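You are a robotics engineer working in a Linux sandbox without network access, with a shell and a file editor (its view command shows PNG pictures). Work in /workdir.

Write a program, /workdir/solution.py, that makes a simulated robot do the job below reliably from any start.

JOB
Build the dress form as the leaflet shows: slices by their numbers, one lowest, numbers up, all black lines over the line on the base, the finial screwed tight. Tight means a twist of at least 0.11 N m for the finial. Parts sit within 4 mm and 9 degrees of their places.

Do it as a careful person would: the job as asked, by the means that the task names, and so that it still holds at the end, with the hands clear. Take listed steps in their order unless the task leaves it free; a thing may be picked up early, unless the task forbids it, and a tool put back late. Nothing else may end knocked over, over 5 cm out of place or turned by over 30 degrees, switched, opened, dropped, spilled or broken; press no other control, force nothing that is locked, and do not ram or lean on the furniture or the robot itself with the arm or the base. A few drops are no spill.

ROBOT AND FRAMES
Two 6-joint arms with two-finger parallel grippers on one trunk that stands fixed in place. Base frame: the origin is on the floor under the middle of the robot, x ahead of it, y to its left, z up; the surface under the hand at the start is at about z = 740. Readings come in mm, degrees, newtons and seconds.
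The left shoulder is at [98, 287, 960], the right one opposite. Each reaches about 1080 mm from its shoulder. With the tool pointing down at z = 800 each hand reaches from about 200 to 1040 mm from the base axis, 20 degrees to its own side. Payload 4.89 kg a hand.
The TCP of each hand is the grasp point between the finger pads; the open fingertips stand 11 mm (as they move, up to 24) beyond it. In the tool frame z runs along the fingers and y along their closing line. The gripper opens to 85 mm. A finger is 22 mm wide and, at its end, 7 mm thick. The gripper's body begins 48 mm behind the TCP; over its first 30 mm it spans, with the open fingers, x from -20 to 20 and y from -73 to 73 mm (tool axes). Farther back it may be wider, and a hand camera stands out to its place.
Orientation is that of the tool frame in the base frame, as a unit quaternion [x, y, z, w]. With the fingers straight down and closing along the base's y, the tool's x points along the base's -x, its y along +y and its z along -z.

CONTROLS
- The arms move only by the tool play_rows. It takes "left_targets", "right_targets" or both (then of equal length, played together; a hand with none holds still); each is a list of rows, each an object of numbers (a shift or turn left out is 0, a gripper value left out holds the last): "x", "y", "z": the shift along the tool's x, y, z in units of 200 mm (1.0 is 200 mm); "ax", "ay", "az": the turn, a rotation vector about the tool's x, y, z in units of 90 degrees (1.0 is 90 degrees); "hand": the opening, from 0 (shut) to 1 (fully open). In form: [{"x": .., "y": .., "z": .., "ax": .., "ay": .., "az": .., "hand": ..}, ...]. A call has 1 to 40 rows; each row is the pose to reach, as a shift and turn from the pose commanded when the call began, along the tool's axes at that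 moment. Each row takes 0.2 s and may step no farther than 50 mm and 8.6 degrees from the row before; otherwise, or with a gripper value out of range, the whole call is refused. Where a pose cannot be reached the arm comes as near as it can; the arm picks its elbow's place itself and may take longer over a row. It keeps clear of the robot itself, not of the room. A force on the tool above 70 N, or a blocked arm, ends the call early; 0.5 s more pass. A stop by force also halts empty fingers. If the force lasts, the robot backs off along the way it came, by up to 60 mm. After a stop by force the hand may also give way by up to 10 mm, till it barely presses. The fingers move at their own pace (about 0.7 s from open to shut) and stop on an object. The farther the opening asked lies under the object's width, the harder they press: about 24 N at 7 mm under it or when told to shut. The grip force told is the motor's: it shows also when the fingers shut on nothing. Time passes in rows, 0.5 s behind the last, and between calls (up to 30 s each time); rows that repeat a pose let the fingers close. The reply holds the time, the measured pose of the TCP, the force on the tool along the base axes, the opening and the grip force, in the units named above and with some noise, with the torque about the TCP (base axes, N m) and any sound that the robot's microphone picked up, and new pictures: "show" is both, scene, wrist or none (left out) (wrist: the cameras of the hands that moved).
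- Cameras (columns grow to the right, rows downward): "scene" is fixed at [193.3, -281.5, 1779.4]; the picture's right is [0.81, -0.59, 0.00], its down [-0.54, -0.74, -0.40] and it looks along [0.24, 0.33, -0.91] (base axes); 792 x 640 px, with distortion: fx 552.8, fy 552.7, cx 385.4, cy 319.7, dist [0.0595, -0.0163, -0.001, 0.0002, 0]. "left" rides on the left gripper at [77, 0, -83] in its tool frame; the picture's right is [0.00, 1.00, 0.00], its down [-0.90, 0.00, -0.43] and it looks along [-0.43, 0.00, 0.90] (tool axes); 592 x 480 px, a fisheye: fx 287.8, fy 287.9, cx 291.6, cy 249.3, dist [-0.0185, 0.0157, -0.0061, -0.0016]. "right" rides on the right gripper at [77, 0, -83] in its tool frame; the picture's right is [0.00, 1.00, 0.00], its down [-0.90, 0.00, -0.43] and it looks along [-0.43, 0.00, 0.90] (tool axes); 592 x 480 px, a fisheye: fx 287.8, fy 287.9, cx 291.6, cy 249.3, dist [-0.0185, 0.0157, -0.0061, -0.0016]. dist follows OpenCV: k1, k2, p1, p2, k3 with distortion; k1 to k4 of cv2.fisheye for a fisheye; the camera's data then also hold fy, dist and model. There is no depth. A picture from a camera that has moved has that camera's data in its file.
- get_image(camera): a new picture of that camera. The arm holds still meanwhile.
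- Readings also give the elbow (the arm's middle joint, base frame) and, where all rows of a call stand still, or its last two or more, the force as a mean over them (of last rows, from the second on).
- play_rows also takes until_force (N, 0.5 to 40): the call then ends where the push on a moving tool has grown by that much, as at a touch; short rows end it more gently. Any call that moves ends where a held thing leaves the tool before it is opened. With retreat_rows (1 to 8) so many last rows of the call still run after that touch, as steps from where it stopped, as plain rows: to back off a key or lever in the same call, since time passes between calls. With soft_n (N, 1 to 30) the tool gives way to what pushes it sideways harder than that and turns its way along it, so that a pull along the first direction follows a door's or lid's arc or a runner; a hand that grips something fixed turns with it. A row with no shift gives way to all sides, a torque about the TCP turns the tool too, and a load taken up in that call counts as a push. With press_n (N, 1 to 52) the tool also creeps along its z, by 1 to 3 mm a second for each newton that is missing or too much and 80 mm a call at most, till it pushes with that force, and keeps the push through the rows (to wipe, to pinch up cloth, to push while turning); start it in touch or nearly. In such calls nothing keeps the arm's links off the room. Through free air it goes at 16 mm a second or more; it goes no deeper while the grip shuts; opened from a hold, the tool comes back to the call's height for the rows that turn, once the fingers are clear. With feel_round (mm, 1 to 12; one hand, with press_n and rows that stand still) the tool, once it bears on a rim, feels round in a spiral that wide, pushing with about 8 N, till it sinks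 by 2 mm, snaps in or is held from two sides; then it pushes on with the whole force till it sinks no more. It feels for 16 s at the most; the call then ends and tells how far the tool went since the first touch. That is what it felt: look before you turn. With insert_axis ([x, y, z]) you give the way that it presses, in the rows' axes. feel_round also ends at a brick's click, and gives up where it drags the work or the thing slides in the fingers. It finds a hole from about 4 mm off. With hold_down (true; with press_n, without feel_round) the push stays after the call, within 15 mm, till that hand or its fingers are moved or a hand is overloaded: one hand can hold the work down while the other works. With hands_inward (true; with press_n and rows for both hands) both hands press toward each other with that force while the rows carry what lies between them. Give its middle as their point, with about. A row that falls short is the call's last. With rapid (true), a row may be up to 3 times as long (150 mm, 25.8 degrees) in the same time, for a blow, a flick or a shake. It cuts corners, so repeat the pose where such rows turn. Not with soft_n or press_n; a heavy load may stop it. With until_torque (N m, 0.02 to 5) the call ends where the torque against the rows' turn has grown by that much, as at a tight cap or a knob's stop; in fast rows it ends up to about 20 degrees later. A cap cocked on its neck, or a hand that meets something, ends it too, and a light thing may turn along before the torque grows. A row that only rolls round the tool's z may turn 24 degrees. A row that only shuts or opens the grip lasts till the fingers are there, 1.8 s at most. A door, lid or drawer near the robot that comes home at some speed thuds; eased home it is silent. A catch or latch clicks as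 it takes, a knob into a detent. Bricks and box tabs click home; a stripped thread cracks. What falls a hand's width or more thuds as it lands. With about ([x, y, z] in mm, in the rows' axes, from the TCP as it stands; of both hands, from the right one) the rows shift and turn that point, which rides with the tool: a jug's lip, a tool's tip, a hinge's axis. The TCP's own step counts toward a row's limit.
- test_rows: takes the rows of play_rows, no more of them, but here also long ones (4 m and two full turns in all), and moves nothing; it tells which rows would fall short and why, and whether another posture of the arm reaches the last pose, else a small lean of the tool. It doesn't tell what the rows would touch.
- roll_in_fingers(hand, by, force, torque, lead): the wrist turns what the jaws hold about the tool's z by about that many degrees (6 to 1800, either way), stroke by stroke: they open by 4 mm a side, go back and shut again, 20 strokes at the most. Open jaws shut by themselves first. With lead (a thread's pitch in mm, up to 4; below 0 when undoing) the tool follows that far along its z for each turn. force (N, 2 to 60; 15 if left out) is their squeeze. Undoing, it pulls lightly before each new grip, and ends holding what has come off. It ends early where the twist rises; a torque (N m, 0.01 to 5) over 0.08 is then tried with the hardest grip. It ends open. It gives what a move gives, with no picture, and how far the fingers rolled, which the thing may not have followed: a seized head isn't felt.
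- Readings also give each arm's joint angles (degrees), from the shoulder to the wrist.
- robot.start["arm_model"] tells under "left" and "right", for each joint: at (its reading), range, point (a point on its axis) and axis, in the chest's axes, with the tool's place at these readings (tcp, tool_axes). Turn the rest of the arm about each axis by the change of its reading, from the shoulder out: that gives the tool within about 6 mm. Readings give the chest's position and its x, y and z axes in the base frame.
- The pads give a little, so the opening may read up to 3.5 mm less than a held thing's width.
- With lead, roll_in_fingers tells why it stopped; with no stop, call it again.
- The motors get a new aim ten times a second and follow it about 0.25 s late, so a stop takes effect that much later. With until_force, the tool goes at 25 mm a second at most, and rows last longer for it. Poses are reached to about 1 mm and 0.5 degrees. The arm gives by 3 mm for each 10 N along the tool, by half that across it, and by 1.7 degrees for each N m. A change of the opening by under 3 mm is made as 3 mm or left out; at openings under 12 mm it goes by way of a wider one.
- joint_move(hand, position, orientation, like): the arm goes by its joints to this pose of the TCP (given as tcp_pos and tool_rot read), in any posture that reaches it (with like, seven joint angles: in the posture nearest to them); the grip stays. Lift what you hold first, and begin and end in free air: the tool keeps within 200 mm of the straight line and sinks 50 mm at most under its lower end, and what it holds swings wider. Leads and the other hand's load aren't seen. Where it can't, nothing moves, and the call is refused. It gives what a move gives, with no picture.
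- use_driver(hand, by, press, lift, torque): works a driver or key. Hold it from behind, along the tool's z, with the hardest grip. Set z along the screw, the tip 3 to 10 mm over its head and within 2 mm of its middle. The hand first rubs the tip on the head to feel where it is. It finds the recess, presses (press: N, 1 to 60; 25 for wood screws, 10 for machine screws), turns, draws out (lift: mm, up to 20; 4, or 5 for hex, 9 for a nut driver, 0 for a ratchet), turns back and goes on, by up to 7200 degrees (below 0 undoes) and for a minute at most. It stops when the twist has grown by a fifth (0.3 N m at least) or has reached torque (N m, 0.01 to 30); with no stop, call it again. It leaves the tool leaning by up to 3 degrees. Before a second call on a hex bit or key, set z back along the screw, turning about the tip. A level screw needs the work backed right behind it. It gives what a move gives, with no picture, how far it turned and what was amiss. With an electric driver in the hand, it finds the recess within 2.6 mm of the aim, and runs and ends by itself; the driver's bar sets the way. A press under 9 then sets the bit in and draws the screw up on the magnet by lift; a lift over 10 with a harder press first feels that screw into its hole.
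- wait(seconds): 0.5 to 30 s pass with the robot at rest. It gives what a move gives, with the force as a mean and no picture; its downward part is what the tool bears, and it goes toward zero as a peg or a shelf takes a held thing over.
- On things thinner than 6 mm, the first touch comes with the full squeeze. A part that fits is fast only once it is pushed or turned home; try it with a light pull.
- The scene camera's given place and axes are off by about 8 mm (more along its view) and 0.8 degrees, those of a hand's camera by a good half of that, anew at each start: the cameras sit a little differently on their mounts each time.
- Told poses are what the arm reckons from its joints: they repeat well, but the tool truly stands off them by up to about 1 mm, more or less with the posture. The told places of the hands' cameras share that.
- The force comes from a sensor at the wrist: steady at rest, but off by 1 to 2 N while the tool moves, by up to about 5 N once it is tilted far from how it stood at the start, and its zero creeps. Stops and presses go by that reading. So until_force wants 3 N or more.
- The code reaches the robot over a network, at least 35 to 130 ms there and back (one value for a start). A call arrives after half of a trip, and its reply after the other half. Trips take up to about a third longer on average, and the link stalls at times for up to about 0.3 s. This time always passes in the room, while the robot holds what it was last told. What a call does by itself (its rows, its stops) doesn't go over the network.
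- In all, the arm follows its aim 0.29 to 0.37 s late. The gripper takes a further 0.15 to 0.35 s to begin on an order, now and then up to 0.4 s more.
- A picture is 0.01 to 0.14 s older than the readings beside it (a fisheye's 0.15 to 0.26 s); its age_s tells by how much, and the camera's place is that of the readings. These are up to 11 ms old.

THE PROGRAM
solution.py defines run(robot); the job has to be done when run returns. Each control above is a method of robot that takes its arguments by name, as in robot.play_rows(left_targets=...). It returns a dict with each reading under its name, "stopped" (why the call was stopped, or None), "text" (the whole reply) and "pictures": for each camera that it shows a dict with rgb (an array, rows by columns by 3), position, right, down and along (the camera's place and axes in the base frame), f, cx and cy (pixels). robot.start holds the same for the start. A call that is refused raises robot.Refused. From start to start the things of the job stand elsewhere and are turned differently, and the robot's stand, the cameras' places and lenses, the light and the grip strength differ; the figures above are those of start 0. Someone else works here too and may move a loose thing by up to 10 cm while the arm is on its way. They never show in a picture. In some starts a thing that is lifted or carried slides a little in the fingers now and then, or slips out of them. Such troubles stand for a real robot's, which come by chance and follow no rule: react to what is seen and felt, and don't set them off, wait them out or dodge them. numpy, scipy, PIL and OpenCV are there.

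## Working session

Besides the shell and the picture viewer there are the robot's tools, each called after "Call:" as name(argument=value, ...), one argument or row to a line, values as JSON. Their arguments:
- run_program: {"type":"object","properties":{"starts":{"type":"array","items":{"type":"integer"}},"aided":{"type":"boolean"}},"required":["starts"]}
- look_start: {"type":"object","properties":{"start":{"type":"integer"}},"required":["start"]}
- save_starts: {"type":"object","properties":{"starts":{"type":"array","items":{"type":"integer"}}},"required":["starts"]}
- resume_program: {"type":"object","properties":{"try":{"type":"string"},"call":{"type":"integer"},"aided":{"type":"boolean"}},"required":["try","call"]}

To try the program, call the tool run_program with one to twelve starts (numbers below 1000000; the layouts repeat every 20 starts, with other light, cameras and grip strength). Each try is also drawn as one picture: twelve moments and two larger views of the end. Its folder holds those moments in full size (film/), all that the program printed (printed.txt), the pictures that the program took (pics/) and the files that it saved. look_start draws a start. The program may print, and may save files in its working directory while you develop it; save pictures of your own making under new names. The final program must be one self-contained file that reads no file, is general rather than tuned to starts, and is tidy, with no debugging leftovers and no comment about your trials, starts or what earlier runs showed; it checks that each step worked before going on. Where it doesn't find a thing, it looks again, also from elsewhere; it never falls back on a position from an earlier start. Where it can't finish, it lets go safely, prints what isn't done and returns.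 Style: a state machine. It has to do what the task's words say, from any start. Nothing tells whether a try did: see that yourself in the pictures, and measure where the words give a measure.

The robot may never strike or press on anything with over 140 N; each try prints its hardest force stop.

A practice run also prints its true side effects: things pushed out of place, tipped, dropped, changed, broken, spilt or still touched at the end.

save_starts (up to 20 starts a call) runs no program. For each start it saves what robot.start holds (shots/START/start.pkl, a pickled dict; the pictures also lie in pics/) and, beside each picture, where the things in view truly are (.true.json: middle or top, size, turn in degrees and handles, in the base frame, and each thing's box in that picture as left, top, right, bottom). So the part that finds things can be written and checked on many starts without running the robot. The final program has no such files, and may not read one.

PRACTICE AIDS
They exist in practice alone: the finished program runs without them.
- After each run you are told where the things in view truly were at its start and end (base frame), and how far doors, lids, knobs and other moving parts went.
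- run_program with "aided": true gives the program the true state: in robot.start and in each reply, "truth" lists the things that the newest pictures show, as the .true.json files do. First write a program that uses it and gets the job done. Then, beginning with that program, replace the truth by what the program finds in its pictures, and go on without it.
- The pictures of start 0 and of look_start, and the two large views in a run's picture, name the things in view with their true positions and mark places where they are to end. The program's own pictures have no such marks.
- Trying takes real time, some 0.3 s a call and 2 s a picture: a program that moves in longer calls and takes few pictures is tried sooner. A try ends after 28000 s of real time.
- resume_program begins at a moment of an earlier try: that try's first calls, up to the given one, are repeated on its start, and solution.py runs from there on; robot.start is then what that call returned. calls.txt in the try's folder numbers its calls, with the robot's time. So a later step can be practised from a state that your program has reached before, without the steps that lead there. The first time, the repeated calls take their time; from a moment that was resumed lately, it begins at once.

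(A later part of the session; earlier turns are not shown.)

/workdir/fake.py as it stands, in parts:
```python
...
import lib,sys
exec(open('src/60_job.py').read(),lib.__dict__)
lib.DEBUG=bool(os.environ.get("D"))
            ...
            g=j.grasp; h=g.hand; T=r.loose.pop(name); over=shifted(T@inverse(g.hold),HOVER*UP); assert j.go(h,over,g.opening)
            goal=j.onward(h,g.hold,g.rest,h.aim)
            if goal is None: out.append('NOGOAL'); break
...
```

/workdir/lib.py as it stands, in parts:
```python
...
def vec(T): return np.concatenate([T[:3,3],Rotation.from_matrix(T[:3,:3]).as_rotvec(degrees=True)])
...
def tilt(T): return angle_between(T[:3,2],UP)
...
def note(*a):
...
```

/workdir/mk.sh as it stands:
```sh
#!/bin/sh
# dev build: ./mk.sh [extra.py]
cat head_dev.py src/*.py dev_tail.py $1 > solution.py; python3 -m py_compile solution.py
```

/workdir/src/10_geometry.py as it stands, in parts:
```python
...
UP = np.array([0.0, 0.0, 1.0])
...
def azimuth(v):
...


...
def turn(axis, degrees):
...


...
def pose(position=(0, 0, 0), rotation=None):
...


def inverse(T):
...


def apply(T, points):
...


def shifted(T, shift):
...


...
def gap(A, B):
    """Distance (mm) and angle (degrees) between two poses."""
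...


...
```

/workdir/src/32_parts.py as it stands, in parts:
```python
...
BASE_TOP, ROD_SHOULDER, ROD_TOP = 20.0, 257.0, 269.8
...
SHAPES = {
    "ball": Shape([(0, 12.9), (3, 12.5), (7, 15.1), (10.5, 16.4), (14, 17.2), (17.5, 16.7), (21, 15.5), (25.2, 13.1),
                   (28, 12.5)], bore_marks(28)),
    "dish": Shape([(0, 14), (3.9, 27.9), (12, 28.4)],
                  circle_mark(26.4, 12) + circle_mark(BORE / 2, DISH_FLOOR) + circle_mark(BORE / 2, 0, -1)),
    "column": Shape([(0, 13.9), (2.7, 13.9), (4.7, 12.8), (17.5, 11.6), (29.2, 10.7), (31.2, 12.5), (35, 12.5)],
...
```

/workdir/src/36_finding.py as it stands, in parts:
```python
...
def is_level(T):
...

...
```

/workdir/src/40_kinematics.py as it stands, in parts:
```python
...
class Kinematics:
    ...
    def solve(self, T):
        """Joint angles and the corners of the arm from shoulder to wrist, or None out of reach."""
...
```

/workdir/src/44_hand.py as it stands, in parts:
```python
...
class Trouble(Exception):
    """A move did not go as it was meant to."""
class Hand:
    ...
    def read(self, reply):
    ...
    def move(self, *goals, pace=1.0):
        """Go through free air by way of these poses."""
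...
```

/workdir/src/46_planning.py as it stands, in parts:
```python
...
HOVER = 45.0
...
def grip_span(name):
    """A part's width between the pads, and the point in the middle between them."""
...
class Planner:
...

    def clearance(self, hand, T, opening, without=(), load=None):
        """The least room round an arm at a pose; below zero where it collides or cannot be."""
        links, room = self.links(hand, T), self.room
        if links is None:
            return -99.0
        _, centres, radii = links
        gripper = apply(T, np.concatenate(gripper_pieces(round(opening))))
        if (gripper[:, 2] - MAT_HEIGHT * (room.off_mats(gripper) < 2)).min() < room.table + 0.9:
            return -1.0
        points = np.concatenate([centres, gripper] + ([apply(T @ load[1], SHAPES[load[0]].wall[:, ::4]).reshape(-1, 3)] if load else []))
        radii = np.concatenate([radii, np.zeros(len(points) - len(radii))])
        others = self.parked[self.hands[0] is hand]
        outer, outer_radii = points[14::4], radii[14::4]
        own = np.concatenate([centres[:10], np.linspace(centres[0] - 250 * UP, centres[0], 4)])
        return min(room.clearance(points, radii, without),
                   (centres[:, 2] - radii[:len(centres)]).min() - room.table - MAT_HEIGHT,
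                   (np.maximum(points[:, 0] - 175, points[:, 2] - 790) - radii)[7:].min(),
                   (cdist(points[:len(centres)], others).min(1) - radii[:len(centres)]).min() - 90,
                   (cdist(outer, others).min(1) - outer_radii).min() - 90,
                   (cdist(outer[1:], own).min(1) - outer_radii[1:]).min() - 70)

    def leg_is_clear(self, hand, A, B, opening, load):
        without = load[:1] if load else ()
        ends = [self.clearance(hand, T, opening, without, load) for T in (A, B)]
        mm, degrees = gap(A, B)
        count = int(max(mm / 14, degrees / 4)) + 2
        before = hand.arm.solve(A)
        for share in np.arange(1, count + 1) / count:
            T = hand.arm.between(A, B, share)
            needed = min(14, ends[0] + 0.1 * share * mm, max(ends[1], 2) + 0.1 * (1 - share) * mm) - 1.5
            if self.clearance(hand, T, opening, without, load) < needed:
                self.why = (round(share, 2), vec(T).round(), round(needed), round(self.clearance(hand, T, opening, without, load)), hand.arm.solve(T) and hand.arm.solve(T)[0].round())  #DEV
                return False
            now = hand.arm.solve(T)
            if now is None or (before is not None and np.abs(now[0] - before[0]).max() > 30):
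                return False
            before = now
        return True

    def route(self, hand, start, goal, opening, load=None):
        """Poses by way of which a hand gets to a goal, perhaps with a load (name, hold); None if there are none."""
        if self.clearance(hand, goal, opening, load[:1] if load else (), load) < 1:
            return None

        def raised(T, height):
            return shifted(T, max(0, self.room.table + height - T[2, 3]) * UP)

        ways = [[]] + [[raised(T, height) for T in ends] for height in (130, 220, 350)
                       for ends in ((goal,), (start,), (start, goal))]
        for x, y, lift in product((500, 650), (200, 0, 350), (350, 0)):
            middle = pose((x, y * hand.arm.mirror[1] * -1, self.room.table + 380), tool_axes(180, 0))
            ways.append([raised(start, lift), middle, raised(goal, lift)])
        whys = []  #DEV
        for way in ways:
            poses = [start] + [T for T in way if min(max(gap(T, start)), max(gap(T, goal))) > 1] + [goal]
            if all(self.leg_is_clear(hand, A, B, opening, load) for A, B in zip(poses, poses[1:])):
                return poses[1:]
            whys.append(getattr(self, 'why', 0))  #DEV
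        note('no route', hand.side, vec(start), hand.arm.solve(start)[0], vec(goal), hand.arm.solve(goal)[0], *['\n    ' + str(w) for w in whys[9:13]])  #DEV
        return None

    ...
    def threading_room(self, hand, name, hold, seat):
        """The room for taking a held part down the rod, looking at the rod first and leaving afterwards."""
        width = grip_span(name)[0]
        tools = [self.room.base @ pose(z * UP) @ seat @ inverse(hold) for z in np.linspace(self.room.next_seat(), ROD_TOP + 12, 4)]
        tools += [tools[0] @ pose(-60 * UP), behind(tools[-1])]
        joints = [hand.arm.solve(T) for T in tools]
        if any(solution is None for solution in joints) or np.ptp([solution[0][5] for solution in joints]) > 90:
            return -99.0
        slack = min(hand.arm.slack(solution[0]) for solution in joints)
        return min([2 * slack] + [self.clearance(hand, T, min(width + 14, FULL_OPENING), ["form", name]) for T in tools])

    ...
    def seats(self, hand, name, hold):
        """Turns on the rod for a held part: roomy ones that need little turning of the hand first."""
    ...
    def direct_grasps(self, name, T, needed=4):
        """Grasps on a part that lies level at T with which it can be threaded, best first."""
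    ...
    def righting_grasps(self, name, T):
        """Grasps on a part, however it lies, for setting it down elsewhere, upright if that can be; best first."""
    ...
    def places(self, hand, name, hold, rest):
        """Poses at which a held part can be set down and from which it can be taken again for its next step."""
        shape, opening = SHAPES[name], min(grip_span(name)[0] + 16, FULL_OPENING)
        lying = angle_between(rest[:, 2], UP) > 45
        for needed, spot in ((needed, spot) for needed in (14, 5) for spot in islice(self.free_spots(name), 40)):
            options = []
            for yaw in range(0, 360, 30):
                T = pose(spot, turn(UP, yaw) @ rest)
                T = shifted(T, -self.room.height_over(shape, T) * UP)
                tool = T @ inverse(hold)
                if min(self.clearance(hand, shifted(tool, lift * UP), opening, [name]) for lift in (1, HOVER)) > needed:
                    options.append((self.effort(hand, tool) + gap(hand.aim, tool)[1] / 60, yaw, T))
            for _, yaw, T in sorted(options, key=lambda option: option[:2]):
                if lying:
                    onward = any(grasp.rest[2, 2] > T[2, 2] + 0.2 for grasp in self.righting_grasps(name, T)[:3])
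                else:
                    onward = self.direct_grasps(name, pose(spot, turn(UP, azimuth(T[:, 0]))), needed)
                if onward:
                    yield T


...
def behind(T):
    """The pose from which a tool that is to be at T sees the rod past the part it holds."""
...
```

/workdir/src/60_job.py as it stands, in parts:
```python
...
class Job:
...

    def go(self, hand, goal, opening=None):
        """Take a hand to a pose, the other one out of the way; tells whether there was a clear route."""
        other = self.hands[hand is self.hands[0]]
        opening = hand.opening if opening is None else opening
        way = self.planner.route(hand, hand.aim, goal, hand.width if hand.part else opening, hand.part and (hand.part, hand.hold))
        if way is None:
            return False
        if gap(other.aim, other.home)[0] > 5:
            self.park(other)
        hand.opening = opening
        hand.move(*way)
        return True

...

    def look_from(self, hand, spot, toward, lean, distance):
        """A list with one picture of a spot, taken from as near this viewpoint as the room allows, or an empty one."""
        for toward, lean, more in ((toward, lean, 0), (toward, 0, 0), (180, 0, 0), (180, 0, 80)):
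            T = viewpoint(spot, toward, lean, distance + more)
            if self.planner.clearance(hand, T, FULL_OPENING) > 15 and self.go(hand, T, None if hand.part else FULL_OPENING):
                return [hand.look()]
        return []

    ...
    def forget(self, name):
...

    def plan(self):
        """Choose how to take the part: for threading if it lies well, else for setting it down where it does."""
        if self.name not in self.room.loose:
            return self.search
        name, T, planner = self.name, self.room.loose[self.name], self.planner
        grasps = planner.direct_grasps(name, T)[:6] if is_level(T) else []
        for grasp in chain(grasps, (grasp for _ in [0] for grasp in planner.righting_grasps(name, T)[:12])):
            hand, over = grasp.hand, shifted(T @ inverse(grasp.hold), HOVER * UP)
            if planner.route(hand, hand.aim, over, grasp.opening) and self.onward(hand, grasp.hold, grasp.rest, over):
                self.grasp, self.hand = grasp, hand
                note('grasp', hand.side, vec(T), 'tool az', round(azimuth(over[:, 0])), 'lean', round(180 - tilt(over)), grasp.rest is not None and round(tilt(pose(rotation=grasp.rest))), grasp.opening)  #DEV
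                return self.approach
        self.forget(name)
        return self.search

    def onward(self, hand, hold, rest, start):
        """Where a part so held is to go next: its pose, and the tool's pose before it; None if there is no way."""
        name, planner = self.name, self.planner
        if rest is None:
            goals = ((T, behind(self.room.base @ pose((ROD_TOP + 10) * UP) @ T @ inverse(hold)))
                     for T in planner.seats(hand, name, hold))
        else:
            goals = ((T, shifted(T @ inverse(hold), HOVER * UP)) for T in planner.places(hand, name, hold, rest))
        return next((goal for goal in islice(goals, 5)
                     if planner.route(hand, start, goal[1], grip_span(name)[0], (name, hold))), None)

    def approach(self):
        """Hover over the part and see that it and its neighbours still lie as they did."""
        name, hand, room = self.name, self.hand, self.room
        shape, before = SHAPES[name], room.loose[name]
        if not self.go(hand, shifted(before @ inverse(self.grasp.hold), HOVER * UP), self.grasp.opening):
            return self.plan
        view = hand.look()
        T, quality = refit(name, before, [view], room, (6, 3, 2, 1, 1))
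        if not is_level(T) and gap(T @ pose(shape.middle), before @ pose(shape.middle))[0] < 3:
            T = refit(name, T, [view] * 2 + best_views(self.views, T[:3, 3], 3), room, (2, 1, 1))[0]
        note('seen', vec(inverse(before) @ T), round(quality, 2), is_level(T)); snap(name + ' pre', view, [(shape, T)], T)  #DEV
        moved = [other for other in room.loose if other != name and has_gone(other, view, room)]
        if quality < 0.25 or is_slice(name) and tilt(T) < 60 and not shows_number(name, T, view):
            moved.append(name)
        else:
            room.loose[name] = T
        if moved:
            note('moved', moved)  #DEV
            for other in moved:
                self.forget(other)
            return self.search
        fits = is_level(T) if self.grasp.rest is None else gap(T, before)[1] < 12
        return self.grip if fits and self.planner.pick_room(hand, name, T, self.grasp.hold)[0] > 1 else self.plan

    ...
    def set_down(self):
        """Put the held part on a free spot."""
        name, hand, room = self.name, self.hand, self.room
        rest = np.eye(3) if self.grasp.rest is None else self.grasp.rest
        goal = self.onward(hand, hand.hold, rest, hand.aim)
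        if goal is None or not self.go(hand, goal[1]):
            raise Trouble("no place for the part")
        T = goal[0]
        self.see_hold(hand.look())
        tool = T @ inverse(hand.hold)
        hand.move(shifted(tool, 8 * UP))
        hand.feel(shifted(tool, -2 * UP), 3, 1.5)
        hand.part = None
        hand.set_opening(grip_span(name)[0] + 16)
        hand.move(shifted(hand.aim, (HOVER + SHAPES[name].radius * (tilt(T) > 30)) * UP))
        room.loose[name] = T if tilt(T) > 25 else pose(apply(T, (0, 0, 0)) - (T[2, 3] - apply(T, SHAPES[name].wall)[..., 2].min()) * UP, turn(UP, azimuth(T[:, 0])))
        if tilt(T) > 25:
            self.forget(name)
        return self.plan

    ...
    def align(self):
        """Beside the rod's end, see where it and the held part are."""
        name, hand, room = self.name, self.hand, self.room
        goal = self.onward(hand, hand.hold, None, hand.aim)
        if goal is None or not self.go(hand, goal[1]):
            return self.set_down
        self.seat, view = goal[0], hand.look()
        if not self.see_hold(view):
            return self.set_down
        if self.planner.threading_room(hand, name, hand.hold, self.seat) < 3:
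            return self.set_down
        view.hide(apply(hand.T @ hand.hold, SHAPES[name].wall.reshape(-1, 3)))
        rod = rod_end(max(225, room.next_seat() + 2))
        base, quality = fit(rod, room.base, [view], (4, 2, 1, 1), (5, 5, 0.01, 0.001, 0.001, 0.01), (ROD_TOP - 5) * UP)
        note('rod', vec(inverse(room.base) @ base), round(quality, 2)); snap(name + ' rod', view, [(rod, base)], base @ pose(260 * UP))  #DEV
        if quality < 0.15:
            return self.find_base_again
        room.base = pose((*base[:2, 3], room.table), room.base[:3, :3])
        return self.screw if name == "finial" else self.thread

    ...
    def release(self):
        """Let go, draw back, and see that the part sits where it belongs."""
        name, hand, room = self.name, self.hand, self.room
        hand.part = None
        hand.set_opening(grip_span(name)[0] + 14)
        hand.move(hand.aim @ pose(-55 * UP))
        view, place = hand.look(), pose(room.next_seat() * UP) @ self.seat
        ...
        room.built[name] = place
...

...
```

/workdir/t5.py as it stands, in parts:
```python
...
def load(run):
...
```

```bash
cd /workdir; python3 - <<'E'
import re
s=open('src/46_planning.py').read()
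s=re.sub(r".*#DEV\n","",s)
s=s.replace('''        before = hand.arm.solve(A)
''','''        before, most = hand.arm.solve(A), 5 if degrees < 1 and abs(A[2, 3] - B[2, 3]) > 0.95 * mm else 14
''').replace("needed = min(14, ends[0]","needed = min(most, ends[0]")
s=s.replace('''            ways.append([raised(start, lift), middle, raised(goal, lift)])
''','''            ways.append([raised(start, lift), middle, raised(goal, lift)])
        back = start @ pose(-70 * UP)
        ways += [[back], [back, raised(back, 350)], [back, raised(back, 350), raised(goal, 350)]]
''')
s=s.replace('''                    onward = self.direct_grasps(name, pose(spot, turn(UP, azimuth(T[:, 0]))), needed)
                if onward:
                    yield T
''','''                    level = pose(spot, turn(UP, azimuth(T[:, 0])))
                    onward = self.workable(name, level, self.direct_grasps(name, level, needed)[:3])
                if onward:
                    yield T

    def destination(self, hand, name, hold, rest, start):
        """Where a part so held is to go: its turn on the rod or its place, and the tool's pose before that; or None."""
        if rest is None:
            goals = ((seat, behind(self.room.base @ pose((ROD_TOP + 10) * UP) @ seat @ inverse(hold)))
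                     for seat in self.seats(hand, name, hold))
        else:
            goals = ((T, shifted(T @ inverse(hold), HOVER * UP)) for T in self.places(hand, name, hold, rest))
        return next((goal for goal in islice(goals, 5)
                     if self.route(hand, start, goal[1], grip_span(name)[0], (name, hold))), None)

    def workable(self, name, T, grasps):
        """The first of these grasps for which there are routes to the part and onward with it, or None."""
        for grasp in grasps:
            hand, over = grasp.hand, shifted(T @ inverse(grasp.hold), HOVER * UP)
            if (self.route(hand, hand.home, over, grasp.opening, (name, None))
                    and self.destination(hand, name, grasp.hold, grasp.rest, over)):
                return grasp
        return None

    def best_grasp(self, name, T):
        """For threading if the part lies well, else for setting it down where it does; None if it can't be taken."""
        direct = self.workable(name, T, self.direct_grasps(name, T)[:6]) if is_level(T) else None
        return direct or self.workable(name, T, self.righting_grasps(name, T)[:12])
''')
s=s.replace("+ ([apply(T @ load[1], SHAPES[load[0]].wall[:, ::4]).reshape(-1, 3)] if load else []))","+ carried)")
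s=s.replace("        points = np.concatenate([centres, gripper]","        carried = [] if hold is None else [apply(T @ hold, SHAPES[without[0]].wall[:, ::4]).reshape(-1, 3)]\n        points = np.concatenate([centres, gripper]")
s=s.replace("def clearance(self, hand, T, opening, without=(), load=None):","def clearance(self, hand, T, opening, without=(), hold=None):")
s=s.replace('''"""The least room round an arm at a pose; below zero where it collides or cannot be."""''','''"""The least room round an arm at a pose; below zero where it collides or cannot be.

        The things named in without don't count; with a hold, the first of them is carried in the hand.
        """''')
s=s.replace('''    def leg_is_clear(self, hand, A, B, opening, load):
        without = load[:1] if load else ()
        ends = [self.clearance(hand, T, opening, without, load) for T in (A, B)]''','''    def leg_is_clear(self, hand, A, B, *outfit):
        ends = [self.clearance(hand, T, *outfit) for T in (A, B)]''')
s=s.replace("self.clearance(hand, T, opening, without, load) < needed","self.clearance(hand, T, *outfit) < needed")
s=s.replace('''    def route(self, hand, start, goal, opening, load=None):
        """Poses by way of which a hand gets to a goal, perhaps with a load (name, hold); None if there are none."""
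        if self.clearance(hand, goal, opening, load[:1] if load else (), load) < 1:''','''    def route(self, hand, start, goal, opening, without=(), hold=None):
        """Poses by way of which a hand gets to a goal, or None."""
        if self.clearance(hand, goal, opening, without, hold) < 1:''')
s=s.replace("self.leg_is_clear(hand, A, B, opening, load)","self.leg_is_clear(hand, A, B, opening, without, hold)")
s=s.replace("grip_span(name)[0], (name, hold))","grip_span(name)[0], [name], hold)").replace("grasp.opening, (name, None))","grasp.opening, [name])")
open('src/46_planning.py','w').write(s)

s=open('src/60_job.py').read()
a=s.index("    def go(self"); b=s.index("    def look_from")
s=s[:a]+'''    def way(self, hand, goal, opening):
        """A clear route for a hand, straight or else by way of its home; None if there is none."""
        outfit = (hand.width, [hand.part], hand.hold) if hand.part else (opening,)
        way = self.planner.route(hand, hand.aim, goal, *outfit)
        if way is None:
            legs = self.planner.route(hand, hand.home, goal, *outfit), self.planner.route(hand, hand.aim, hand.home, *outfit)
            return legs[1] + legs[0] if all(legs) else None
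        return way

    def go(self, hand, goal, opening=None):
        """Take a hand to a pose, with the other one parked; tells whether there was a clear route."""
        other = self.hands[hand is self.hands[0]]
        opening = hand.opening if opening is None else opening
        way = self.way(hand, goal, max(opening, hand.opening))
        if way is None:
            return False
        if gap(other.aim, other.home)[0] > 5:
            self.park(other)
        hand.opening = opening
        hand.move(*way)
        return True

    def park(self, hand):
        way = self.way(hand, hand.home, hand.opening)
        if way is None:
            raise Trouble("no clear way home")
        hand.move(*way)

'''+s[b:]
a=s.index("    def plan(self)"); b=s.index("    def approach")
s=s[:a]+'''    def plan(self):
        if self.name not in self.room.loose:
            return self.search
        self.grasp = self.planner.best_grasp(self.name, self.room.loose[self.name])
        if self.grasp is None:
            self.forget(self.name)
            return self.search
        self.hand = self.grasp.hand
        g, T = self.grasp, self.room.loose[self.name]; note('grasp', g.hand.side, vec(T), 'tool az', round(azimuth((T @ inverse(g.hold))[:, 0])), 'lean', round(180 - tilt(T @ inverse(g.hold))), g.rest is not None and round(tilt(g.rest)), g.opening)  #DEV
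        return self.approach

'''+s[b:]
s=s.replace("self.onward(hand, hand.hold, rest, hand.aim)","self.planner.destination(hand, name, hand.hold, rest, hand.aim)").replace("self.onward(hand, hand.hold, None, hand.aim)","self.planner.destination(hand, name, hand.hold, None, hand.aim)")
s=s.replace("hand.move(hand.aim @ pose(-55 * UP))","hand.move(hand.aim @ pose(-70 * UP))")
open('src/60_job.py','w').write(s)
s=open('src/46_planning.py').read()
s=s.replace("tools[0] @ pose(-60 * UP)","tools[0] @ pose(-70 * UP)")
open('src/46_planning.py','w').write(s)
s=open('fake.py').read()
s=s.replace("j.onward(h,g.hold,g.rest,h.aim)","j.planner.destination(h,name,g.hold,g.rest,h.aim)").replace("-55*UP","-70*UP")
open('fake.py','w').write(s)
E
./mk.sh; export OMP_NUM_THREADS=1; (python3 fake.py 0 1 2 3 4 7 > tmp/o1 2>&1 & python3 fake.py 8 10 11 14 15 16 > tmp/o2 2>&1; wait); cat tmp/o1 tmp/o2 | grep -v built | sed -E 's/ [0-9]+:[lr]-?[0-9]+/ ./g'
```

```text
0 21 [8, 8] ball:r-30 [l12>0] dish:l-110 column:l-130 plate:r10 [r0>0] . . [r9>0] . . . . . . . . . . [l23>0] neck:l11 cap:r150 finial:r70
1 21 [8, 8] ball:r103 dish:l-138 column:l2 [r17>0] plate:r-58 . . [r9>0] . . . . . . . . [l9>0] . . [l33>0] neck:r122 cap:r162 finial:r62
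2 26 [8, 8] ball:r111 dish:l-149 column:l-149 plate:r91 [r9>0] . [l0>0] . [r0>0] . . [l13>0] . . . [r0>0] . . . . [l0>0] . [l36>0] neck:r111 cap:r151 finial:r-129
3 23 [8, 8] ball:r113 dish:l-107 [r18>0] column:r-87 plate:r93 . . . [l17>0] . . [r0>0] . . . . . [l0>0] . . neck:l-87 cap:r174 [r77>0] finial:r73
4 21 [8, 8] ball:r104 dish:l-116 column:l-136 [r0>0] plate:r-16 . [l0>0] . [r11>0] . . . . . . . . [l14>0] . . [l25>0] neck:r-76 cap:r84 finial:r164
7 21 [8, 8] ball:r-28 dish:l12 column:l-108 [r14>0] plate:l-128 [r0>0] . . . [l0>0] . . [r16>0] . . [r0>0] . . . . . [l22>0] neck:l-128 cap:r132 finial:r72
8 19 [8, 8] ball:r136 dish:l-105 column:l-125 plate:r-5 [r0>0] . . . . . . [l14>0] . . [l0>0] . . [l0>0] . . neck:l15 cap:r136 [r76>0] finial:r-65
10 28 [8, 8] ball:r111 dish:l-69 [l93>93] [r93>16] column:r111 plate:l11 [r9>0] . . [r0>0] . [l0>0] . [l15>0] . [r0>0] . . [r0>0] . . [r0>0] . . . neck:l-69 cap:r131 [r77>0] finial:r91
11 23 [8, 8] ball:r143 dish:l23 [l90>90] [r90>13] column:r-56 plate:r144 . . . [l0>0] . [l0>0] . . . . [l0>0] . . [l0>0] . [l0>0] . neck:l3 cap:r143 finial:r63
14 23 [8, 7] [r17>0] ball:l21 dish:l-120 column:l21 plate:r81 [r11>0] . . . . . . [l0>0] . . . . . [l12>0] . neck:l21 cap:r-60 [r76>0] finial:l21
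15 33 [8, 8] [r74>0] ball:r112 [l13>0] dish:r132 column:l12 plate:r72 . . [r0>0] . . [l0>0] . . [l0>0] . . [l0>0] . [r0>0] . [l0>0] . . neck:l-68 cap:r152 finial:r-148
16 17 [8, 8] ball:r-88 dish:l-128 column:l-128 plate:r112 [r6>0] . . . . . [r15>0] . . . . . . . neck:l12 cap:r152 [r76>0] finial:r112
```

Call:
run_program(
  starts=[0,1,11,15],
  aided=true,
)

```text
start 0: the program ran to its end; ended at 293 s after 136 calls; force stops 0; side effects: none; picture: runs/009_start0/film.png
truly, at the start (base frame, mm): dress form base middle [508.0, 43.0, 875.0], turned 11.0 degrees; stem ball middle [383.0, -166.0, 762.0], turned 92.0 degrees; pin dish middle [617.0, 302.0, 751.0], turned -160.0 degrees; stem column middle [425.0, 190.0, 765.0], turned 7.0 degrees; hip plate middle [492.0, -144.0, 752.0], turned 82.0 degrees; body slice middle [456.0, -354.0, 754.0], turned -44.0 degrees; body slice middle [315.0, 314.0, 754.0], turned -165.0 degrees; body slice middle [337.0, -82.0, 752.0], turned 90.0 degrees; body slice middle [407.0, 415.0, 754.0], turned -98.0 degrees; body slice middle [511.0, 264.0, 754.0], turned 31.0 degrees; body slice middle [305.0, -384.0, 754.0], turned -74.0 degrees; body slice middle [309.0, 405.0, 754.0], turned 127.0 degrees; body slice middle [397.0, -234.0, 754.0], turned -93.0 degrees; body slice middle [402.0, 315.0, 754.0], turned -91.0 degrees; body slice middle [318.0, -239.0, 754.0], turned -84.0 degrees; body slice middle [501.0, 429.0, 754.0], turned -180.0 degrees
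truly, at the end (base frame, mm): dress form base middle [508.0, 43.0, 875.0], turned 11.0 degrees; stem ball middle [508.0, 43.0, 774.0], turned 137.0 degrees; pin dish middle [508.0, 42.0, 794.0], turned -147.0 degrees; stem column middle [508.0, 42.0, 808.0], turned 66.0 degrees; hip plate middle [492.0, -144.0, 752.0], turned 82.0 degrees; body slice middle [456.0, -354.0, 754.0], turned -44.0 degrees; body slice middle [315.0, 314.0, 754.0], turned -165.0 degrees; body slice middle [337.0, -82.0, 752.0], turned 90.0 degrees; body slice middle [407.0, 415.0, 754.0], turned -98.0 degrees; body slice middle [511.0, 264.0, 754.0], turned 31.0 degrees; body slice middle [305.0, -384.0, 754.0], turned -74.0 degrees; body slice middle [309.0, 405.0, 754.0], turned 127.0 degrees; body slice middle [397.0, -234.0, 754.0], turned -93.0 degrees; body slice middle [402.0, 315.0, 754.0], turned -91.0 degrees; body slice middle [318.0, -239.0, 754.0], turned -84.0 degrees; body slice middle [501.0, 429.0, 754.0], turned -180.0 degrees
Not done: plate, slice 1, slice 2, slice 3, slice 4, slice 5, slice 6, slice 7, slice 8, slice 9, slice 10, slice 11, slice 12, neck, cap, finial

start 1: the program crashed; ended at 1192 s after 574 calls; force stops 0; side effects: form slice12 is still touched; picture: runs/009_start1/film.png
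truly, at the start (base frame, mm): dress form base middle [493.0, -96.0, 875.0], turned -58.0 degrees; stem ball middle [395.0, -305.0, 762.0], turned -135.0 degrees; pin dish middle [521.0, 180.0, 754.0], turned 32.0 degrees; stem column middle [554.0, 279.0, 765.0], turned -148.0 degrees; hip plate middle [478.0, -233.0, 750.0], turned -179.0 degrees; body slice middle [436.0, -511.0, 754.0], turned 8.0 degrees; body slice middle [290.0, 150.0, 754.0], turned -85.0 degrees; body slice middle [316.0, -239.0, 752.0], turned 74.0 degrees; body slice middle [380.0, 259.0, 754.0], turned -96.0 degrees; body slice middle [460.0, 87.0, 754.0], turned 23.0 degrees; body slice middle [309.0, -514.0, 754.0], turned -148.0 degrees; body slice middle [302.0, 273.0, 754.0], turned -172.0 degrees; body slice middle [431.0, -424.0, 754.0], turned -115.0 degrees; body slice middle [378.0, 159.0, 754.0], turned -89.0 degrees; body slice middle [319.0, -400.0, 754.0], turned -83.0 degrees; body slice middle [454.0, 319.0, 752.0], turned -66.0 degrees
truly, at the end (base frame, mm): dress form base middle [492.0, -96.0, 875.0], turned -58.0 degrees; pin dish middle [491.0, -96.0, 794.0], turned 111.0 degrees; stem column middle [492.0, -96.0, 808.0], turned 111.0 degrees; hip plate middle [492.0, -96.0, 830.0], turned 122.0 degrees; body slice middle [494.0, -95.0, 841.0], turned -58.0 degrees; body slice middle [493.0, -94.0, 853.0], turned -58.0 degrees; body slice middle [493.0, -94.0, 864.0], turned -58.0 degrees; body slice middle [493.0, -95.0, 876.0], turned -59.0 degrees; body slice middle [491.0, -95.0, 888.0], turned -59.0 degrees; body slice middle [491.0, -96.0, 900.0], turned -59.0 degrees; body slice middle [491.0, -96.0, 912.0], turned -58.0 degrees; body slice middle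 [488.0, -97.0, 924.0], turned -58.0 degrees; body slice middle [488.0, -97.0, 936.0], turned -58.0 degrees; body slice middle [488.0, -97.0, 948.0], turned -58.0 degrees; body slice middle [491.0, -97.0, 960.0], turned -58.0 degrees; body slice middle [465.0, -50.0, 1025.0], turned -58.0 degrees
Traceback (most recent call last):
  File "solution.py", line 1748, in run
    Job(robot).run()
    ~~~~~~~~~~~~~~^^
  File "solution.py", line 1381, in run
    state = state()
  File "solution.py", line 1638, in align
    rod = rod_end(max(225, room.next_seat() + 2))
  File "solution.py", line 423, in rod_end
    bar = [(min(lowest, ROD_SHOULDER - 1), 6, 2.9, 0, 30), (ROD_SHOULDER, 6, 2.9, 0, 30)] * (lowest < ROD_SHOULDER)
          ~~~~~~~~~~~~~~~~~~~~~~~~~~~~~~~~~~~~~~~~~~~~~~~~~~~~~~~~~~~~~~~~~~~~~~~~~~~~~~~~^~~~~~~~~~~~~~~~~~~~~~~~~
TypeError: can't multiply sequence by non-int of type 'numpy.bool'

start 11: the program ran to its end; ended at 383 s after 178 calls; force stops 0; side effects: none; picture: runs/009_start11/film.png
truly, at the start (base frame, mm): dress form base middle [490.0, -22.0, 875.0], turned 143.0 degrees; stem ball middle [554.0, -218.0, 762.0], turned -41.0 degrees; pin dish middle [597.0, 314.0, 754.0], turned -10.0 degrees; stem column middle [633.0, 137.0, 753.0], turned -88.0 degrees; hip plate middle [473.0, -180.0, 752.0], turned -93.0 degrees; body slice middle [412.0, -385.0, 754.0], turned -84.0 degrees; body slice middle [329.0, 265.0, 754.0], turned -86.0 degrees; body slice middle [317.0, -193.0, 754.0], turned -91.0 degrees; body slice middle [407.0, 365.0, 754.0], turned -98.0 degrees; body slice middle [440.0, 145.0, 754.0], turned 138.0 degrees; body slice middle [331.0, -392.0, 754.0], turned -82.0 degrees; body slice middle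 [326.0, 365.0, 754.0], turned -89.0 degrees; body slice middle [398.0, -286.0, 754.0], turned -92.0 degrees; body slice middle [402.0, 265.0, 754.0], turned -91.0 degrees; body slice middle [320.0, -293.0, 754.0], turned -82.0 degrees; body slice middle [484.0, 365.0, 754.0], turned -91.0 degrees
truly, at the end (base frame, mm): dress form base middle [490.0, -22.0, 875.0], turned 143.0 degrees; stem ball middle [489.0, -22.0, 774.0], turned -31.0 degrees; pin dish middle [490.0, -22.0, 794.0], turned 15.0 degrees; stem column middle [491.0, -21.0, 808.0], turned -139.0 degrees; hip plate middle [473.0, -180.0, 752.0], turned -93.0 degrees; body slice middle [412.0, -385.0, 754.0], turned -84.0 degrees; body slice middle [329.0, 265.0, 754.0], turned -86.0 degrees; body slice middle [317.0, -193.0, 754.0], turned -91.0 degrees; body slice middle [407.0, 365.0, 754.0], turned -98.0 degrees; body slice middle [440.0, 145.0, 754.0], turned 138.0 degrees; body slice middle [331.0, -392.0, 754.0], turned -82.0 degrees; body slice middle [326.0, 365.0, 754.0], turned -89.0 degrees; body slice middle [398.0, -286.0, 754.0], turned -92.0 degrees; body slice middle [402.0, 265.0, 754.0], turned -91.0 degrees; body slice middle [320.0, -293.0, 754.0], turned -82.0 degrees; body slice middle [484.0, 365.0, 754.0], turned -91.0 degrees
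Not done: plate, slice 1, slice 2, slice 3, slice 4, slice 5, slice 6, slice 7, slice 8, slice 9, slice 10, slice 11, slice 12, neck, cap, finial

start 15: the program ran to its end; ended at 1076 s after 475 calls; force stops 0; side effects: form slice11 is still touched; picture: runs/009_start15/film.png
truly, at the start (base frame, mm): dress form base middle [458.0, -28.0, 875.0], turned 72.0 degrees; stem ball middle [385.0, -176.0, 756.0], turned 54.0 degrees; pin dish middle [615.0, 201.0, 751.0], turned -152.0 degrees; stem column middle [404.0, 146.0, 765.0], turned 133.0 degrees; hip plate middle [504.0, -277.0, 752.0], turned 107.0 degrees; body slice middle [410.0, -481.0, 754.0], turned -112.0 degrees; body slice middle [329.0, 215.0, 754.0], turned -86.0 degrees; body slice middle [309.0, -225.0, 754.0], turned -112.0 degrees; body slice middle [405.0, 347.0, 754.0], turned -99.0 degrees; body slice middle [495.0, 101.0, 754.0], turned -138.0 degrees; body slice middle [303.0, -437.0, 754.0], turned 45.0 degrees; body slice middle [306.0, 302.0, 754.0], turned 170.0 degrees; body slice middle [400.0, -343.0, 754.0], turned -96.0 degrees; body slice middle [402.0, 215.0, 754.0], turned -91.0 degrees; body slice middle [301.0, -342.0, 754.0], turned 130.0 degrees; body slice middle [519.0, 308.0, 754.0], turned 162.0 degrees
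truly, at the end (base frame, mm): dress form base middle [457.0, -30.0, 875.0], turned 71.0 degrees; pin dish middle [457.0, -30.0, 794.0], turned -161.0 degrees; stem column middle [456.0, -29.0, 808.0], turned 64.0 degrees; hip plate middle [457.0, -30.0, 830.0], turned 71.0 degrees; body slice middle [455.0, -29.0, 841.0], turned 71.0 degrees; body slice middle [455.0, -29.0, 853.0], turned 73.0 degrees; body slice middle [455.0, -29.0, 864.0], turned 72.0 degrees; body slice middle [456.0, -30.0, 876.0], turned 71.0 degrees; body slice middle [457.0, -30.0, 888.0], turned 72.0 degrees; body slice middle [458.0, -30.0, 900.0], turned 72.0 degrees; body slice middle [458.0, -31.0, 912.0], turned 73.0 degrees; body slice middle [460.0, -31.0, 924.0], turned 72.0 degrees; body slice middle [461.0, -31.0, 936.0], turned 72.0 degrees; body slice middle [461.0, -32.0, 948.0], turned 72.0 degrees; body slice middle [466.0, -21.0, 1237.0], turned 50.0 degrees; body slice middle [309.0, 113.0, 754.0], turned 46.0 degrees
Not done: slice 11, slice 12, neck, cap, finial
```

```bash
cd /workdir
for s in 0 11; do echo "--- $s"; grep -v '^[lr] \|snap\|  nb' runs/009_start$s/log.txt | cut -c1-150 | tail -32; done
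```

```text
--- 0
grasp right [ 491.43 -142.95  748.     -0.      0.     81.93] tool az 82 lean 55 False 65.2
== plate approach
seen [-0.54 -0.73 -3.32 -0.49  1.37  0.1 ] 0.59 False
== plate plan
== plate search
try plate [ 489.12 -145.28  757.  ] 0.43 0
still missing []
== plate plan
grasp right [ 491.24 -142.59  748.     -0.     -0.     83.38] tool az 83 lean 55 False 65.2
== plate approach
seen [-0.82 -0.86 -3.28 -0.85  1.26 -1.18] 0.58 False
== plate plan
== plate search
try plate [ 489.1  -145.56  757.  ] 0.41 0
still missing []
== plate plan
grasp right [ 491.74 -142.55  748.     -0.      0.     82.32] tool az 82 lean 55 False 65.2
== plate approach
seen [-0.73 -0.3  -3.55 -0.12  0.99 -0.27] 0.56 True
== plate plan
== plate search
try plate [ 489.03 -145.36  757.  ] 0.42 0
still missing []
== plate plan
grasp right [ 491.53 -144.14  748.     -0.     -0.     78.21] tool az 78 lean 55 False 65.2
== plate approach
seen [ 0.73 -0.19 -3.31  0.08  1.23  3.61] 0.58 False
== plate plan
== plate search
try plate [ 489.55 -145.3   757.  ] 0.42 0
still missing []
== plate give_up
--- 11
grasp right [ 472.13 -179.72  748.      0.      0.     87.5 ] tool az 88 lean 55 False 54.2
== plate approach
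seen [ 1.14 -0.73 -3.35  1.03  1.01 -0.19] 0.58 False
== plate plan
== plate search
try plate [ 471.84 -179.41  757.  ] 0.43 0
still missing []
== plate plan
grasp right [ 472.03 -180.27  748.     -0.     -0.     85.4 ] tool az 85 lean 55 False 54.2
== plate approach
seen [ 1.75 -0.64 -3.47  1.17  1.09  1.77] 0.56 False
== plate plan
== plate search
try plate [ 471.83 -179.2   757.  ] 0.43 0
still missing []
== plate plan
grasp right [ 472.03 -180.16  748.     -0.     -0.     85.44] tool az 85 lean 55 False 54.2
== plate approach
seen [ 1.5  -0.52 -3.52  1.59  1.05  1.52] 0.57 False
== plate plan
== plate search
try plate [ 471.7  -179.28  757.  ] 0.44 0
still missing []
== plate plan
grasp right [ 471.95 -180.21  748.     -0.     -0.     85.61] tool az 86 lean 55 False 54.2
== plate approach
seen [ 1.71 -0.89 -3.39  1.19  0.97  1.51] 0.57 False
== plate plan
== plate search
try plate [ 471.7 -179.4  757. ] 0.41 0
still missing []
== plate give_up
```

```bash
cd /workdir; grep -v '^[lr] \|snap\|  nb\|^try\|^reads' runs/009_start1/log.txt | cut -c1-110 | awk '/^==/{printf "%s ", $NF; if($NF=="plan") printf "(%s %s)", $2,$3; next} {print}' | grep -v '^mount\|^base' | cut -c1-140 | head -150
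```

```text
start find_room base [489.89 -93.02 740.  ] wall -705.5230712890625
survey mount left 8 [ 0.35 -1.27 -4.08  0.21  0.08 -0.2 ] 1646
missing []
choose plan (ball plan)grasp left [240.93 119.87 750.68  -0.   -65.39  -0.03] tool az 180 lean 0 3 56.36847290640394
approach seen [ 2.54  0.31 -0.27  0.32 -0.05  0.09] 0.2 False
moved ['ball']
search still missing []
plan (ball plan)grasp right [ 394.58 -304.81  748.     -0.     -0.   -179.91] tool az 120 lean 55 False 56.36847290640394
approach seen [-0.96  1.15 -0.   -0.   -0.    0.01] 0.64 True
grip align hold [-0.82 -0.14  0.87 -0.03  1.31  0.01] 0.63
rod [ 0.41 -0.22 -0.   -0.   -0.   -0.  ] 0.51
thread rel [ -0.34  -0.3  271.64  -0.07   0.3   -0.05] tool 0.31516708405028604
lower seated at 1.255311409897157
release built [-0.03 -0.01  1.02  0.03  0.14  0.  ] 0.44
choose plan (dish plan)grasp left [522.05 179.94 748.     0.     0.   143.06] tool az 143 lean 55 False 78.8
approach seen [-0.17 -0.25  0.   -0.   -0.    0.01] 0.72 True
grip align hold [-0.48  0.42 -0.28 -0.01 -0.22 -0.  ] 0.63
rod [-1.11 -0.3   0.    0.    0.   -0.  ] 0.49
thread rel [  0.11  -0.14 272.06   0.19  -0.01   0.16] tool 0.2280660880384641
lower seated at 0.06436527425242389
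release built [-0.11 -0.08 -0.42  0.07 -0.2   0.  ] 0.55
choose plan (column plan)grasp left [554.8  279.23 748.    -0.     0.    61.73] tool az 102 lean 55 False 47.0
approach seen [-0.16 -0.68 -0.   -0.   -0.    0.  ] 0.61 True
grip align hold [-0.07  0.18  0.14  0.03 -0.11  0.  ] 0.64
rod [ 0.46  0.39 -0.   -0.   -0.    0.  ] 0.39
thread rel [  0.42  -0.04 271.21   0.05   0.16   0.16] tool 0.40312938912689955
lower seated at 0.9121366641912019
release built [ 0.13 -0.01  0.9   0.13 -0.17 -0.  ] 0.53
choose plan (plate plan)grasp right [ 478.41 -235.71  747.07    2.12  -26.08 -177.75] tool az -175 lean 22 0 65.2
approach seen [ 0.24 -1.   -1.05 -0.73  1.33 -1.09] 0.55 False
grip set_down hold [-0.39 -0.13  1.08 -0.02  0.54  0.56] 0.63
plan (plate plan)grasp right [357.56 -96.23 740.     0.     0.   150.  ] tool az -30 lean 55 False 65.2
approach seen [-0.13  0.19  0.   -0.   -0.    2.13] 0.55 True
grip align hold [ 0.26  0.21  0.34  0.01 -0.12 -0.02] 0.53
rod [-0.15  0.14 -0.   -0.    0.   -0.  ] 0.41
thread rel [ -0.42  -0.04 271.79   0.02   0.01   0.1 ] tool -0.024121289855114844
lower seated at 2.1203067114924323
release built [ 0.01 -0.08 -0.42  0.02 -0.1   0.26] 0.45
choose plan (slice 1)grasp right [ 435.78 -514.13  748.     -0.      0.      7.32] tool az -173 lean 55 False 60.8
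approach seen [ 1.86  0.58  0.    0.   -0.   -0.33] 0.53 True
grip align hold [-0.39  0.02  0.38 -0.04 -0.14  0.3 ] 0.47
rod [ 0.66 -0.11 -0.    0.    0.   -0.  ] 0.31
thread rel [  0.17   0.58 271.85  -0.12   0.    -0.28] tool 0.5783484723198223
BLOCKED at 268.5168376562482
felt to [  0.61   0.21 191.42  -0.13  -0.18  -0.21]
lower seated at 0.735917557637066
release built [ 0.22 -0.07  0.22 -0.07  0.32 -0.54] 0.38
choose plan (slice 2)grasp right [287.58 149.36 748.    -0.     0.   -84.97] tool az 95 lean 55 False 71.65
approach seen [ 0.97 -0.12 -0.    0.    0.   -1.01] 0.53 True
grip search still missing []
plan (slice 2)grasp right [287.21 151.2  748.     0.    -0.   -84.66] tool az 95 lean 55 False 71.65
approach seen [ 0.51  0.61  0.   -0.   -0.   -1.08] 0.54 True
grip TROUBLE stopped in row 4 (right hand): the held thing left the tool; the commanded pose is now the measured on
recover plan (slice 2)search still missing []
plan (slice 2)grasp right [288.38 152.35 748.     0.    -0.   -85.39] tool az 95 lean 55 False 71.65
approach seen [ 1.03 -0.13  0.   -0.    0.   -0.92] 0.53 True
grip align hold [-0.36  0.2   0.46 -0.02  0.44  0.79] 0.44
rod [-0.25 -0.01  0.    0.   -0.   -0.  ] 0.33
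thread rel [  0.12  -0.12 272.    -0.11  -0.13  -0.  ] tool -0.0800772398245638
BLOCKED at 269.0887181543694
felt to [  0.09   0.4  193.29  -0.09  -0.17  -0.08]
lower seated at 0.5964853470177189
release built [ 0.13 -0.1   0.4   0.04  0.19 -0.72] 0.41
choose plan (slice 3)grasp right [ 318.24 -240.65  747.3    -7.18    4.89   74.21] tool az 73 lean 30 0 70.1125
approach seen [ 0.63  0.56 -0.09 -0.16  1.09 -0.63] 0.58 False
grip set_down hold [-0.81 -0.22  0.47  0.06  0.25 -0.32] 0.55
plan (slice 3)grasp right [357.71 -96.43 740.     0.     0.    90.  ] tool az -90 lean 55 False 70.1125
approach seen [ 0.25 -0.29  0.    0.    0.    0.32] 0.41 True
grip align hold [ 0.52  0.08  1.14  0.04  0.44 -0.41] 0.45
rod [ 0.27  0.09 -0.    0.   -0.   -0.  ] 0.41
thread rel [ -0.41  -0.19 272.26   0.06   0.04   0.01] tool -0.20881901150762386
lower seated at 0.8586416013943108
release built [0.09 0.17 0.8  0.05 0.24 0.08] 0.36
choose plan (slice 4)grasp left [379.07 259.59 748.    -0.     0.   -96.18] tool az -96 lean 55 False 55.0
approach seen [-0.31 -0.38 -0.    0.   -0.   -0.03] 0.58 True
grip TROUBLE stopped in row 4 (left hand): the held thing left the tool; the commanded pose is now the measured one
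recover plan (slice 4)search still missing []
plan (slice 4)grasp left [374.78 257.32 748.    -0.     0.   -92.46] tool az -92 lean 55 False 55.0
approach seen [-0.68 -0.52 -0.    0.   -0.    0.31] 0.61 True
grip TROUBLE stopped in row 4 (left hand): the held thing left the tool; the commanded pose is now the measured one
recover plan (slice 4)search still missing []
plan (slice 4)grasp left [368.7  257.22 748.     0.    -0.   -92.52] tool az -93 lean 15 0 55.0
approach seen [-0.34 -0.13  0.   -0.    0.   -0.18] 0.62 True
grip set_down hold [ 0.37  0.44  0.76 -0.01  0.18 -0.8 ] 0.71
plan (slice 4)grasp right [357.93 -96.61 740.    -0.    -0.   -90.  ] tool az -90 lean 55 False 66.0
approach seen [-2.14  0.97  0.    0.    0.    0.62] 0.47 True
grip align hold [ 0.16  0.05  0.71 -0.   -0.3   0.2 ] 0.45
rod [-1.25  0.53 -0.   -0.    0.    0.  ] 0.43
thread rel [ -0.03   0.28 271.45   0.05   0.09   0.  ] tool -0.2610915376324035
BLOCKED at 269.6509854059649
felt to [ -0.72   0.12 213.65   0.05   0.09   0.  ]
lower seated at 0.4554950836480032
release built [-0.12 -0.09 -0.19  0.03 -0.27 -0.05] 0.44
choose plan (slice 5)grasp left [460.93  86.62 748.    -0.     0.    22.68] tool az 23 lean 55 False 60.587500000000006
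approach seen [-0.33 -0.41 -0.    0.   -0.    0.64] 0.43 True
grip search still missing []
plan (slice 5)grasp left [462.53  86.64 748.     0.    -0.    23.33] tool az 23 lean 55 False 60.587500000000006
approach seen [-0.42 -0.78  0.   -0.   -0.   -0.3 ] 0.42 True
grip align hold [ 0.22  0.62 -0.02  0.   -0.12  0.22] 0.42
rod [ 0.35 -0.82 -0.   -0.    0.   -0.  ] 0.56
thread rel [  0.25   0.38 271.38  -0.17   0.08  -0.02] tool -0.45222469908720436
lower seated at -0.5223007403491806
release built [-0.01  0.06  0.02 -0.03 -0.01  0.06] 0.36
choose plan (slice 6)grasp right [ 308.84 -515.37  748.      0.     -0.   -148.35] tool az -148 lean 55 False 57.6
approach seen [-2.1  -0.04  0.   -0.   -0.    0.52] 0.58 True
grip align hold [ 0.23  0.25  0.15 -0.01  0.41  0.57] 0.39
rod [ 0.35  0.41  0.   -0.    0.    0.  ] 0.5
thread rel [ -0.32  -0.3  271.88   0.21  -0.07   0.36] tool 0.4451399260910183
lower seated at 5.986461590934908
release built [-0.12  0.15 -1.95 -0.07 -0.17 -0.42] 0.39
choose plan (slice 7)grasp left [ 302.65  272.23  748.      0.      0.   -172.9 ] tool az -173 lean 55 False 61.8
approach seen [-0.49 -0.49 -0.   -0.   -0.    0.45] 0.64 True
grip align hold [ 0.04  0.52  0.22 -0.   -0.01  0.41] 0.39
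rod [ 0.08 -0.32 -0.    0.    0.   -0.  ] 0.52
thread rel [  0.42   0.38 271.39  -0.03   0.05   0.12] tool -0.3751072936449332
lower seated at 1.115335990512051
release built [-0.04  0.2  -0.48 -0.07 -0.17 -0.18] 0.43
choose plan (slice 8)grasp right [ 434.44 -425.81  748.     -0.     -0.   -115.53] tool az -116 lean 55 False 69.8
approach seen [-1.18  0.06 -0.    0.    0.    0.16] 0.58 True
grip TROUBLE stopped in row 2 (right hand): the held thing left the tool; the commanded pose is now the measured on
recover set_down hold [-1.05  0.22  0.62 -0.02  0.29  0.27] 0.47
plan (slice 8)grasp right [357.51 -96.31 740.    -0.    -0.   -90.  ] tool az -90 lean 55 False 69.8
approach seen [ 0.47  0.47  0.    0.   -0.   -0.38] 0.45 True
grip align hold [-0.24 -0.04  1.78 -0.24  2.71  0.02] 0.46
rod [-0.74  0.76 -0.   -0.    0.   -0.  ] 0.41
thread rel [  0.68   0.37 271.41   0.01  -0.21   0.03] tool -0.3527916824190706
lower SHOULDER at 250.39115166556843
align hold [ 0.44 -0.04 -0.06  0.01 -0.45  0.24] 0.41
rod [-0.02  1.18 -0.    0.    0.    0.  ] 0.45
thread rel [ -0.06   0.71 270.66   0.01   0.13   0.95] tool -0.5634503981649709
lower SHOULDER at 246.3667783361791
seated at 2.214899492031691
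release built [-0.08 -0.14 -1.99  0.03 -0.19 -0.24] 0.25
choose plan (slice 9)grasp left [382.52 159.49 748.    -0.     0.   -89.46] tool az -89 lean 55 False 71.8
approach seen [-0.5  -0.29 -0.    0.   -0.    0.15] 0.59 True
grip align hold [ 0.09  0.51 -0.18 -0.01 -0.1   0.19] 0.41
rod [-0.35 -2.67 -0.   -0.   -0.   -0.  ] 0.48
thread rel [ -0.36   0.59 271.67   0.2    0.15   0.01] tool -0.513270411181904
lower seated at 5.286301215676502
release built [-0.03  0.13 -0.28 -0.04  0.    0.09] 0.39
choose plan (slice 10)grasp right [ 321.69 -399.57  748.     -0.      0.    -83.24] tool az -83 lean 55 False 71.025
approach seen [-1.3   0.73  2.16 -1.26 -0.29  0.29] 0.61 False
plan (slice 10)grasp right [ 322.26 -398.2   750.16   -1.24    0.68  -82.95] tool az -83 lean 15 0 71.025
approach seen [ 2.52 -0.1  -0.28  0.52  0.09  0.05] 0.62 True
grip set_down hold [-1.41  0.64  0.76 -0.08  0.87  0.68] 0.54
plan (slice 10)grasp right [356.31 -95.76 740.     0.     0.   -60.  ] tool az -60 lean 55 False 71.025
approach seen [-3.29 -0.12  1.5  -0.97 -1.58  0.49] 0.51 False
plan (slice 10)grasp right [354.56 -92.97 741.5   -1.7   -0.92 -59.5 ] tool az -60 lean 1 0 71.025
approach seen [ 0.41  0.5  -1.5   0.96  1.59 -1.19] 0.52 True
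grip set_down hold [-1.05 -0.27  0.88  0.09 -0.12  0.56] 0.57
```

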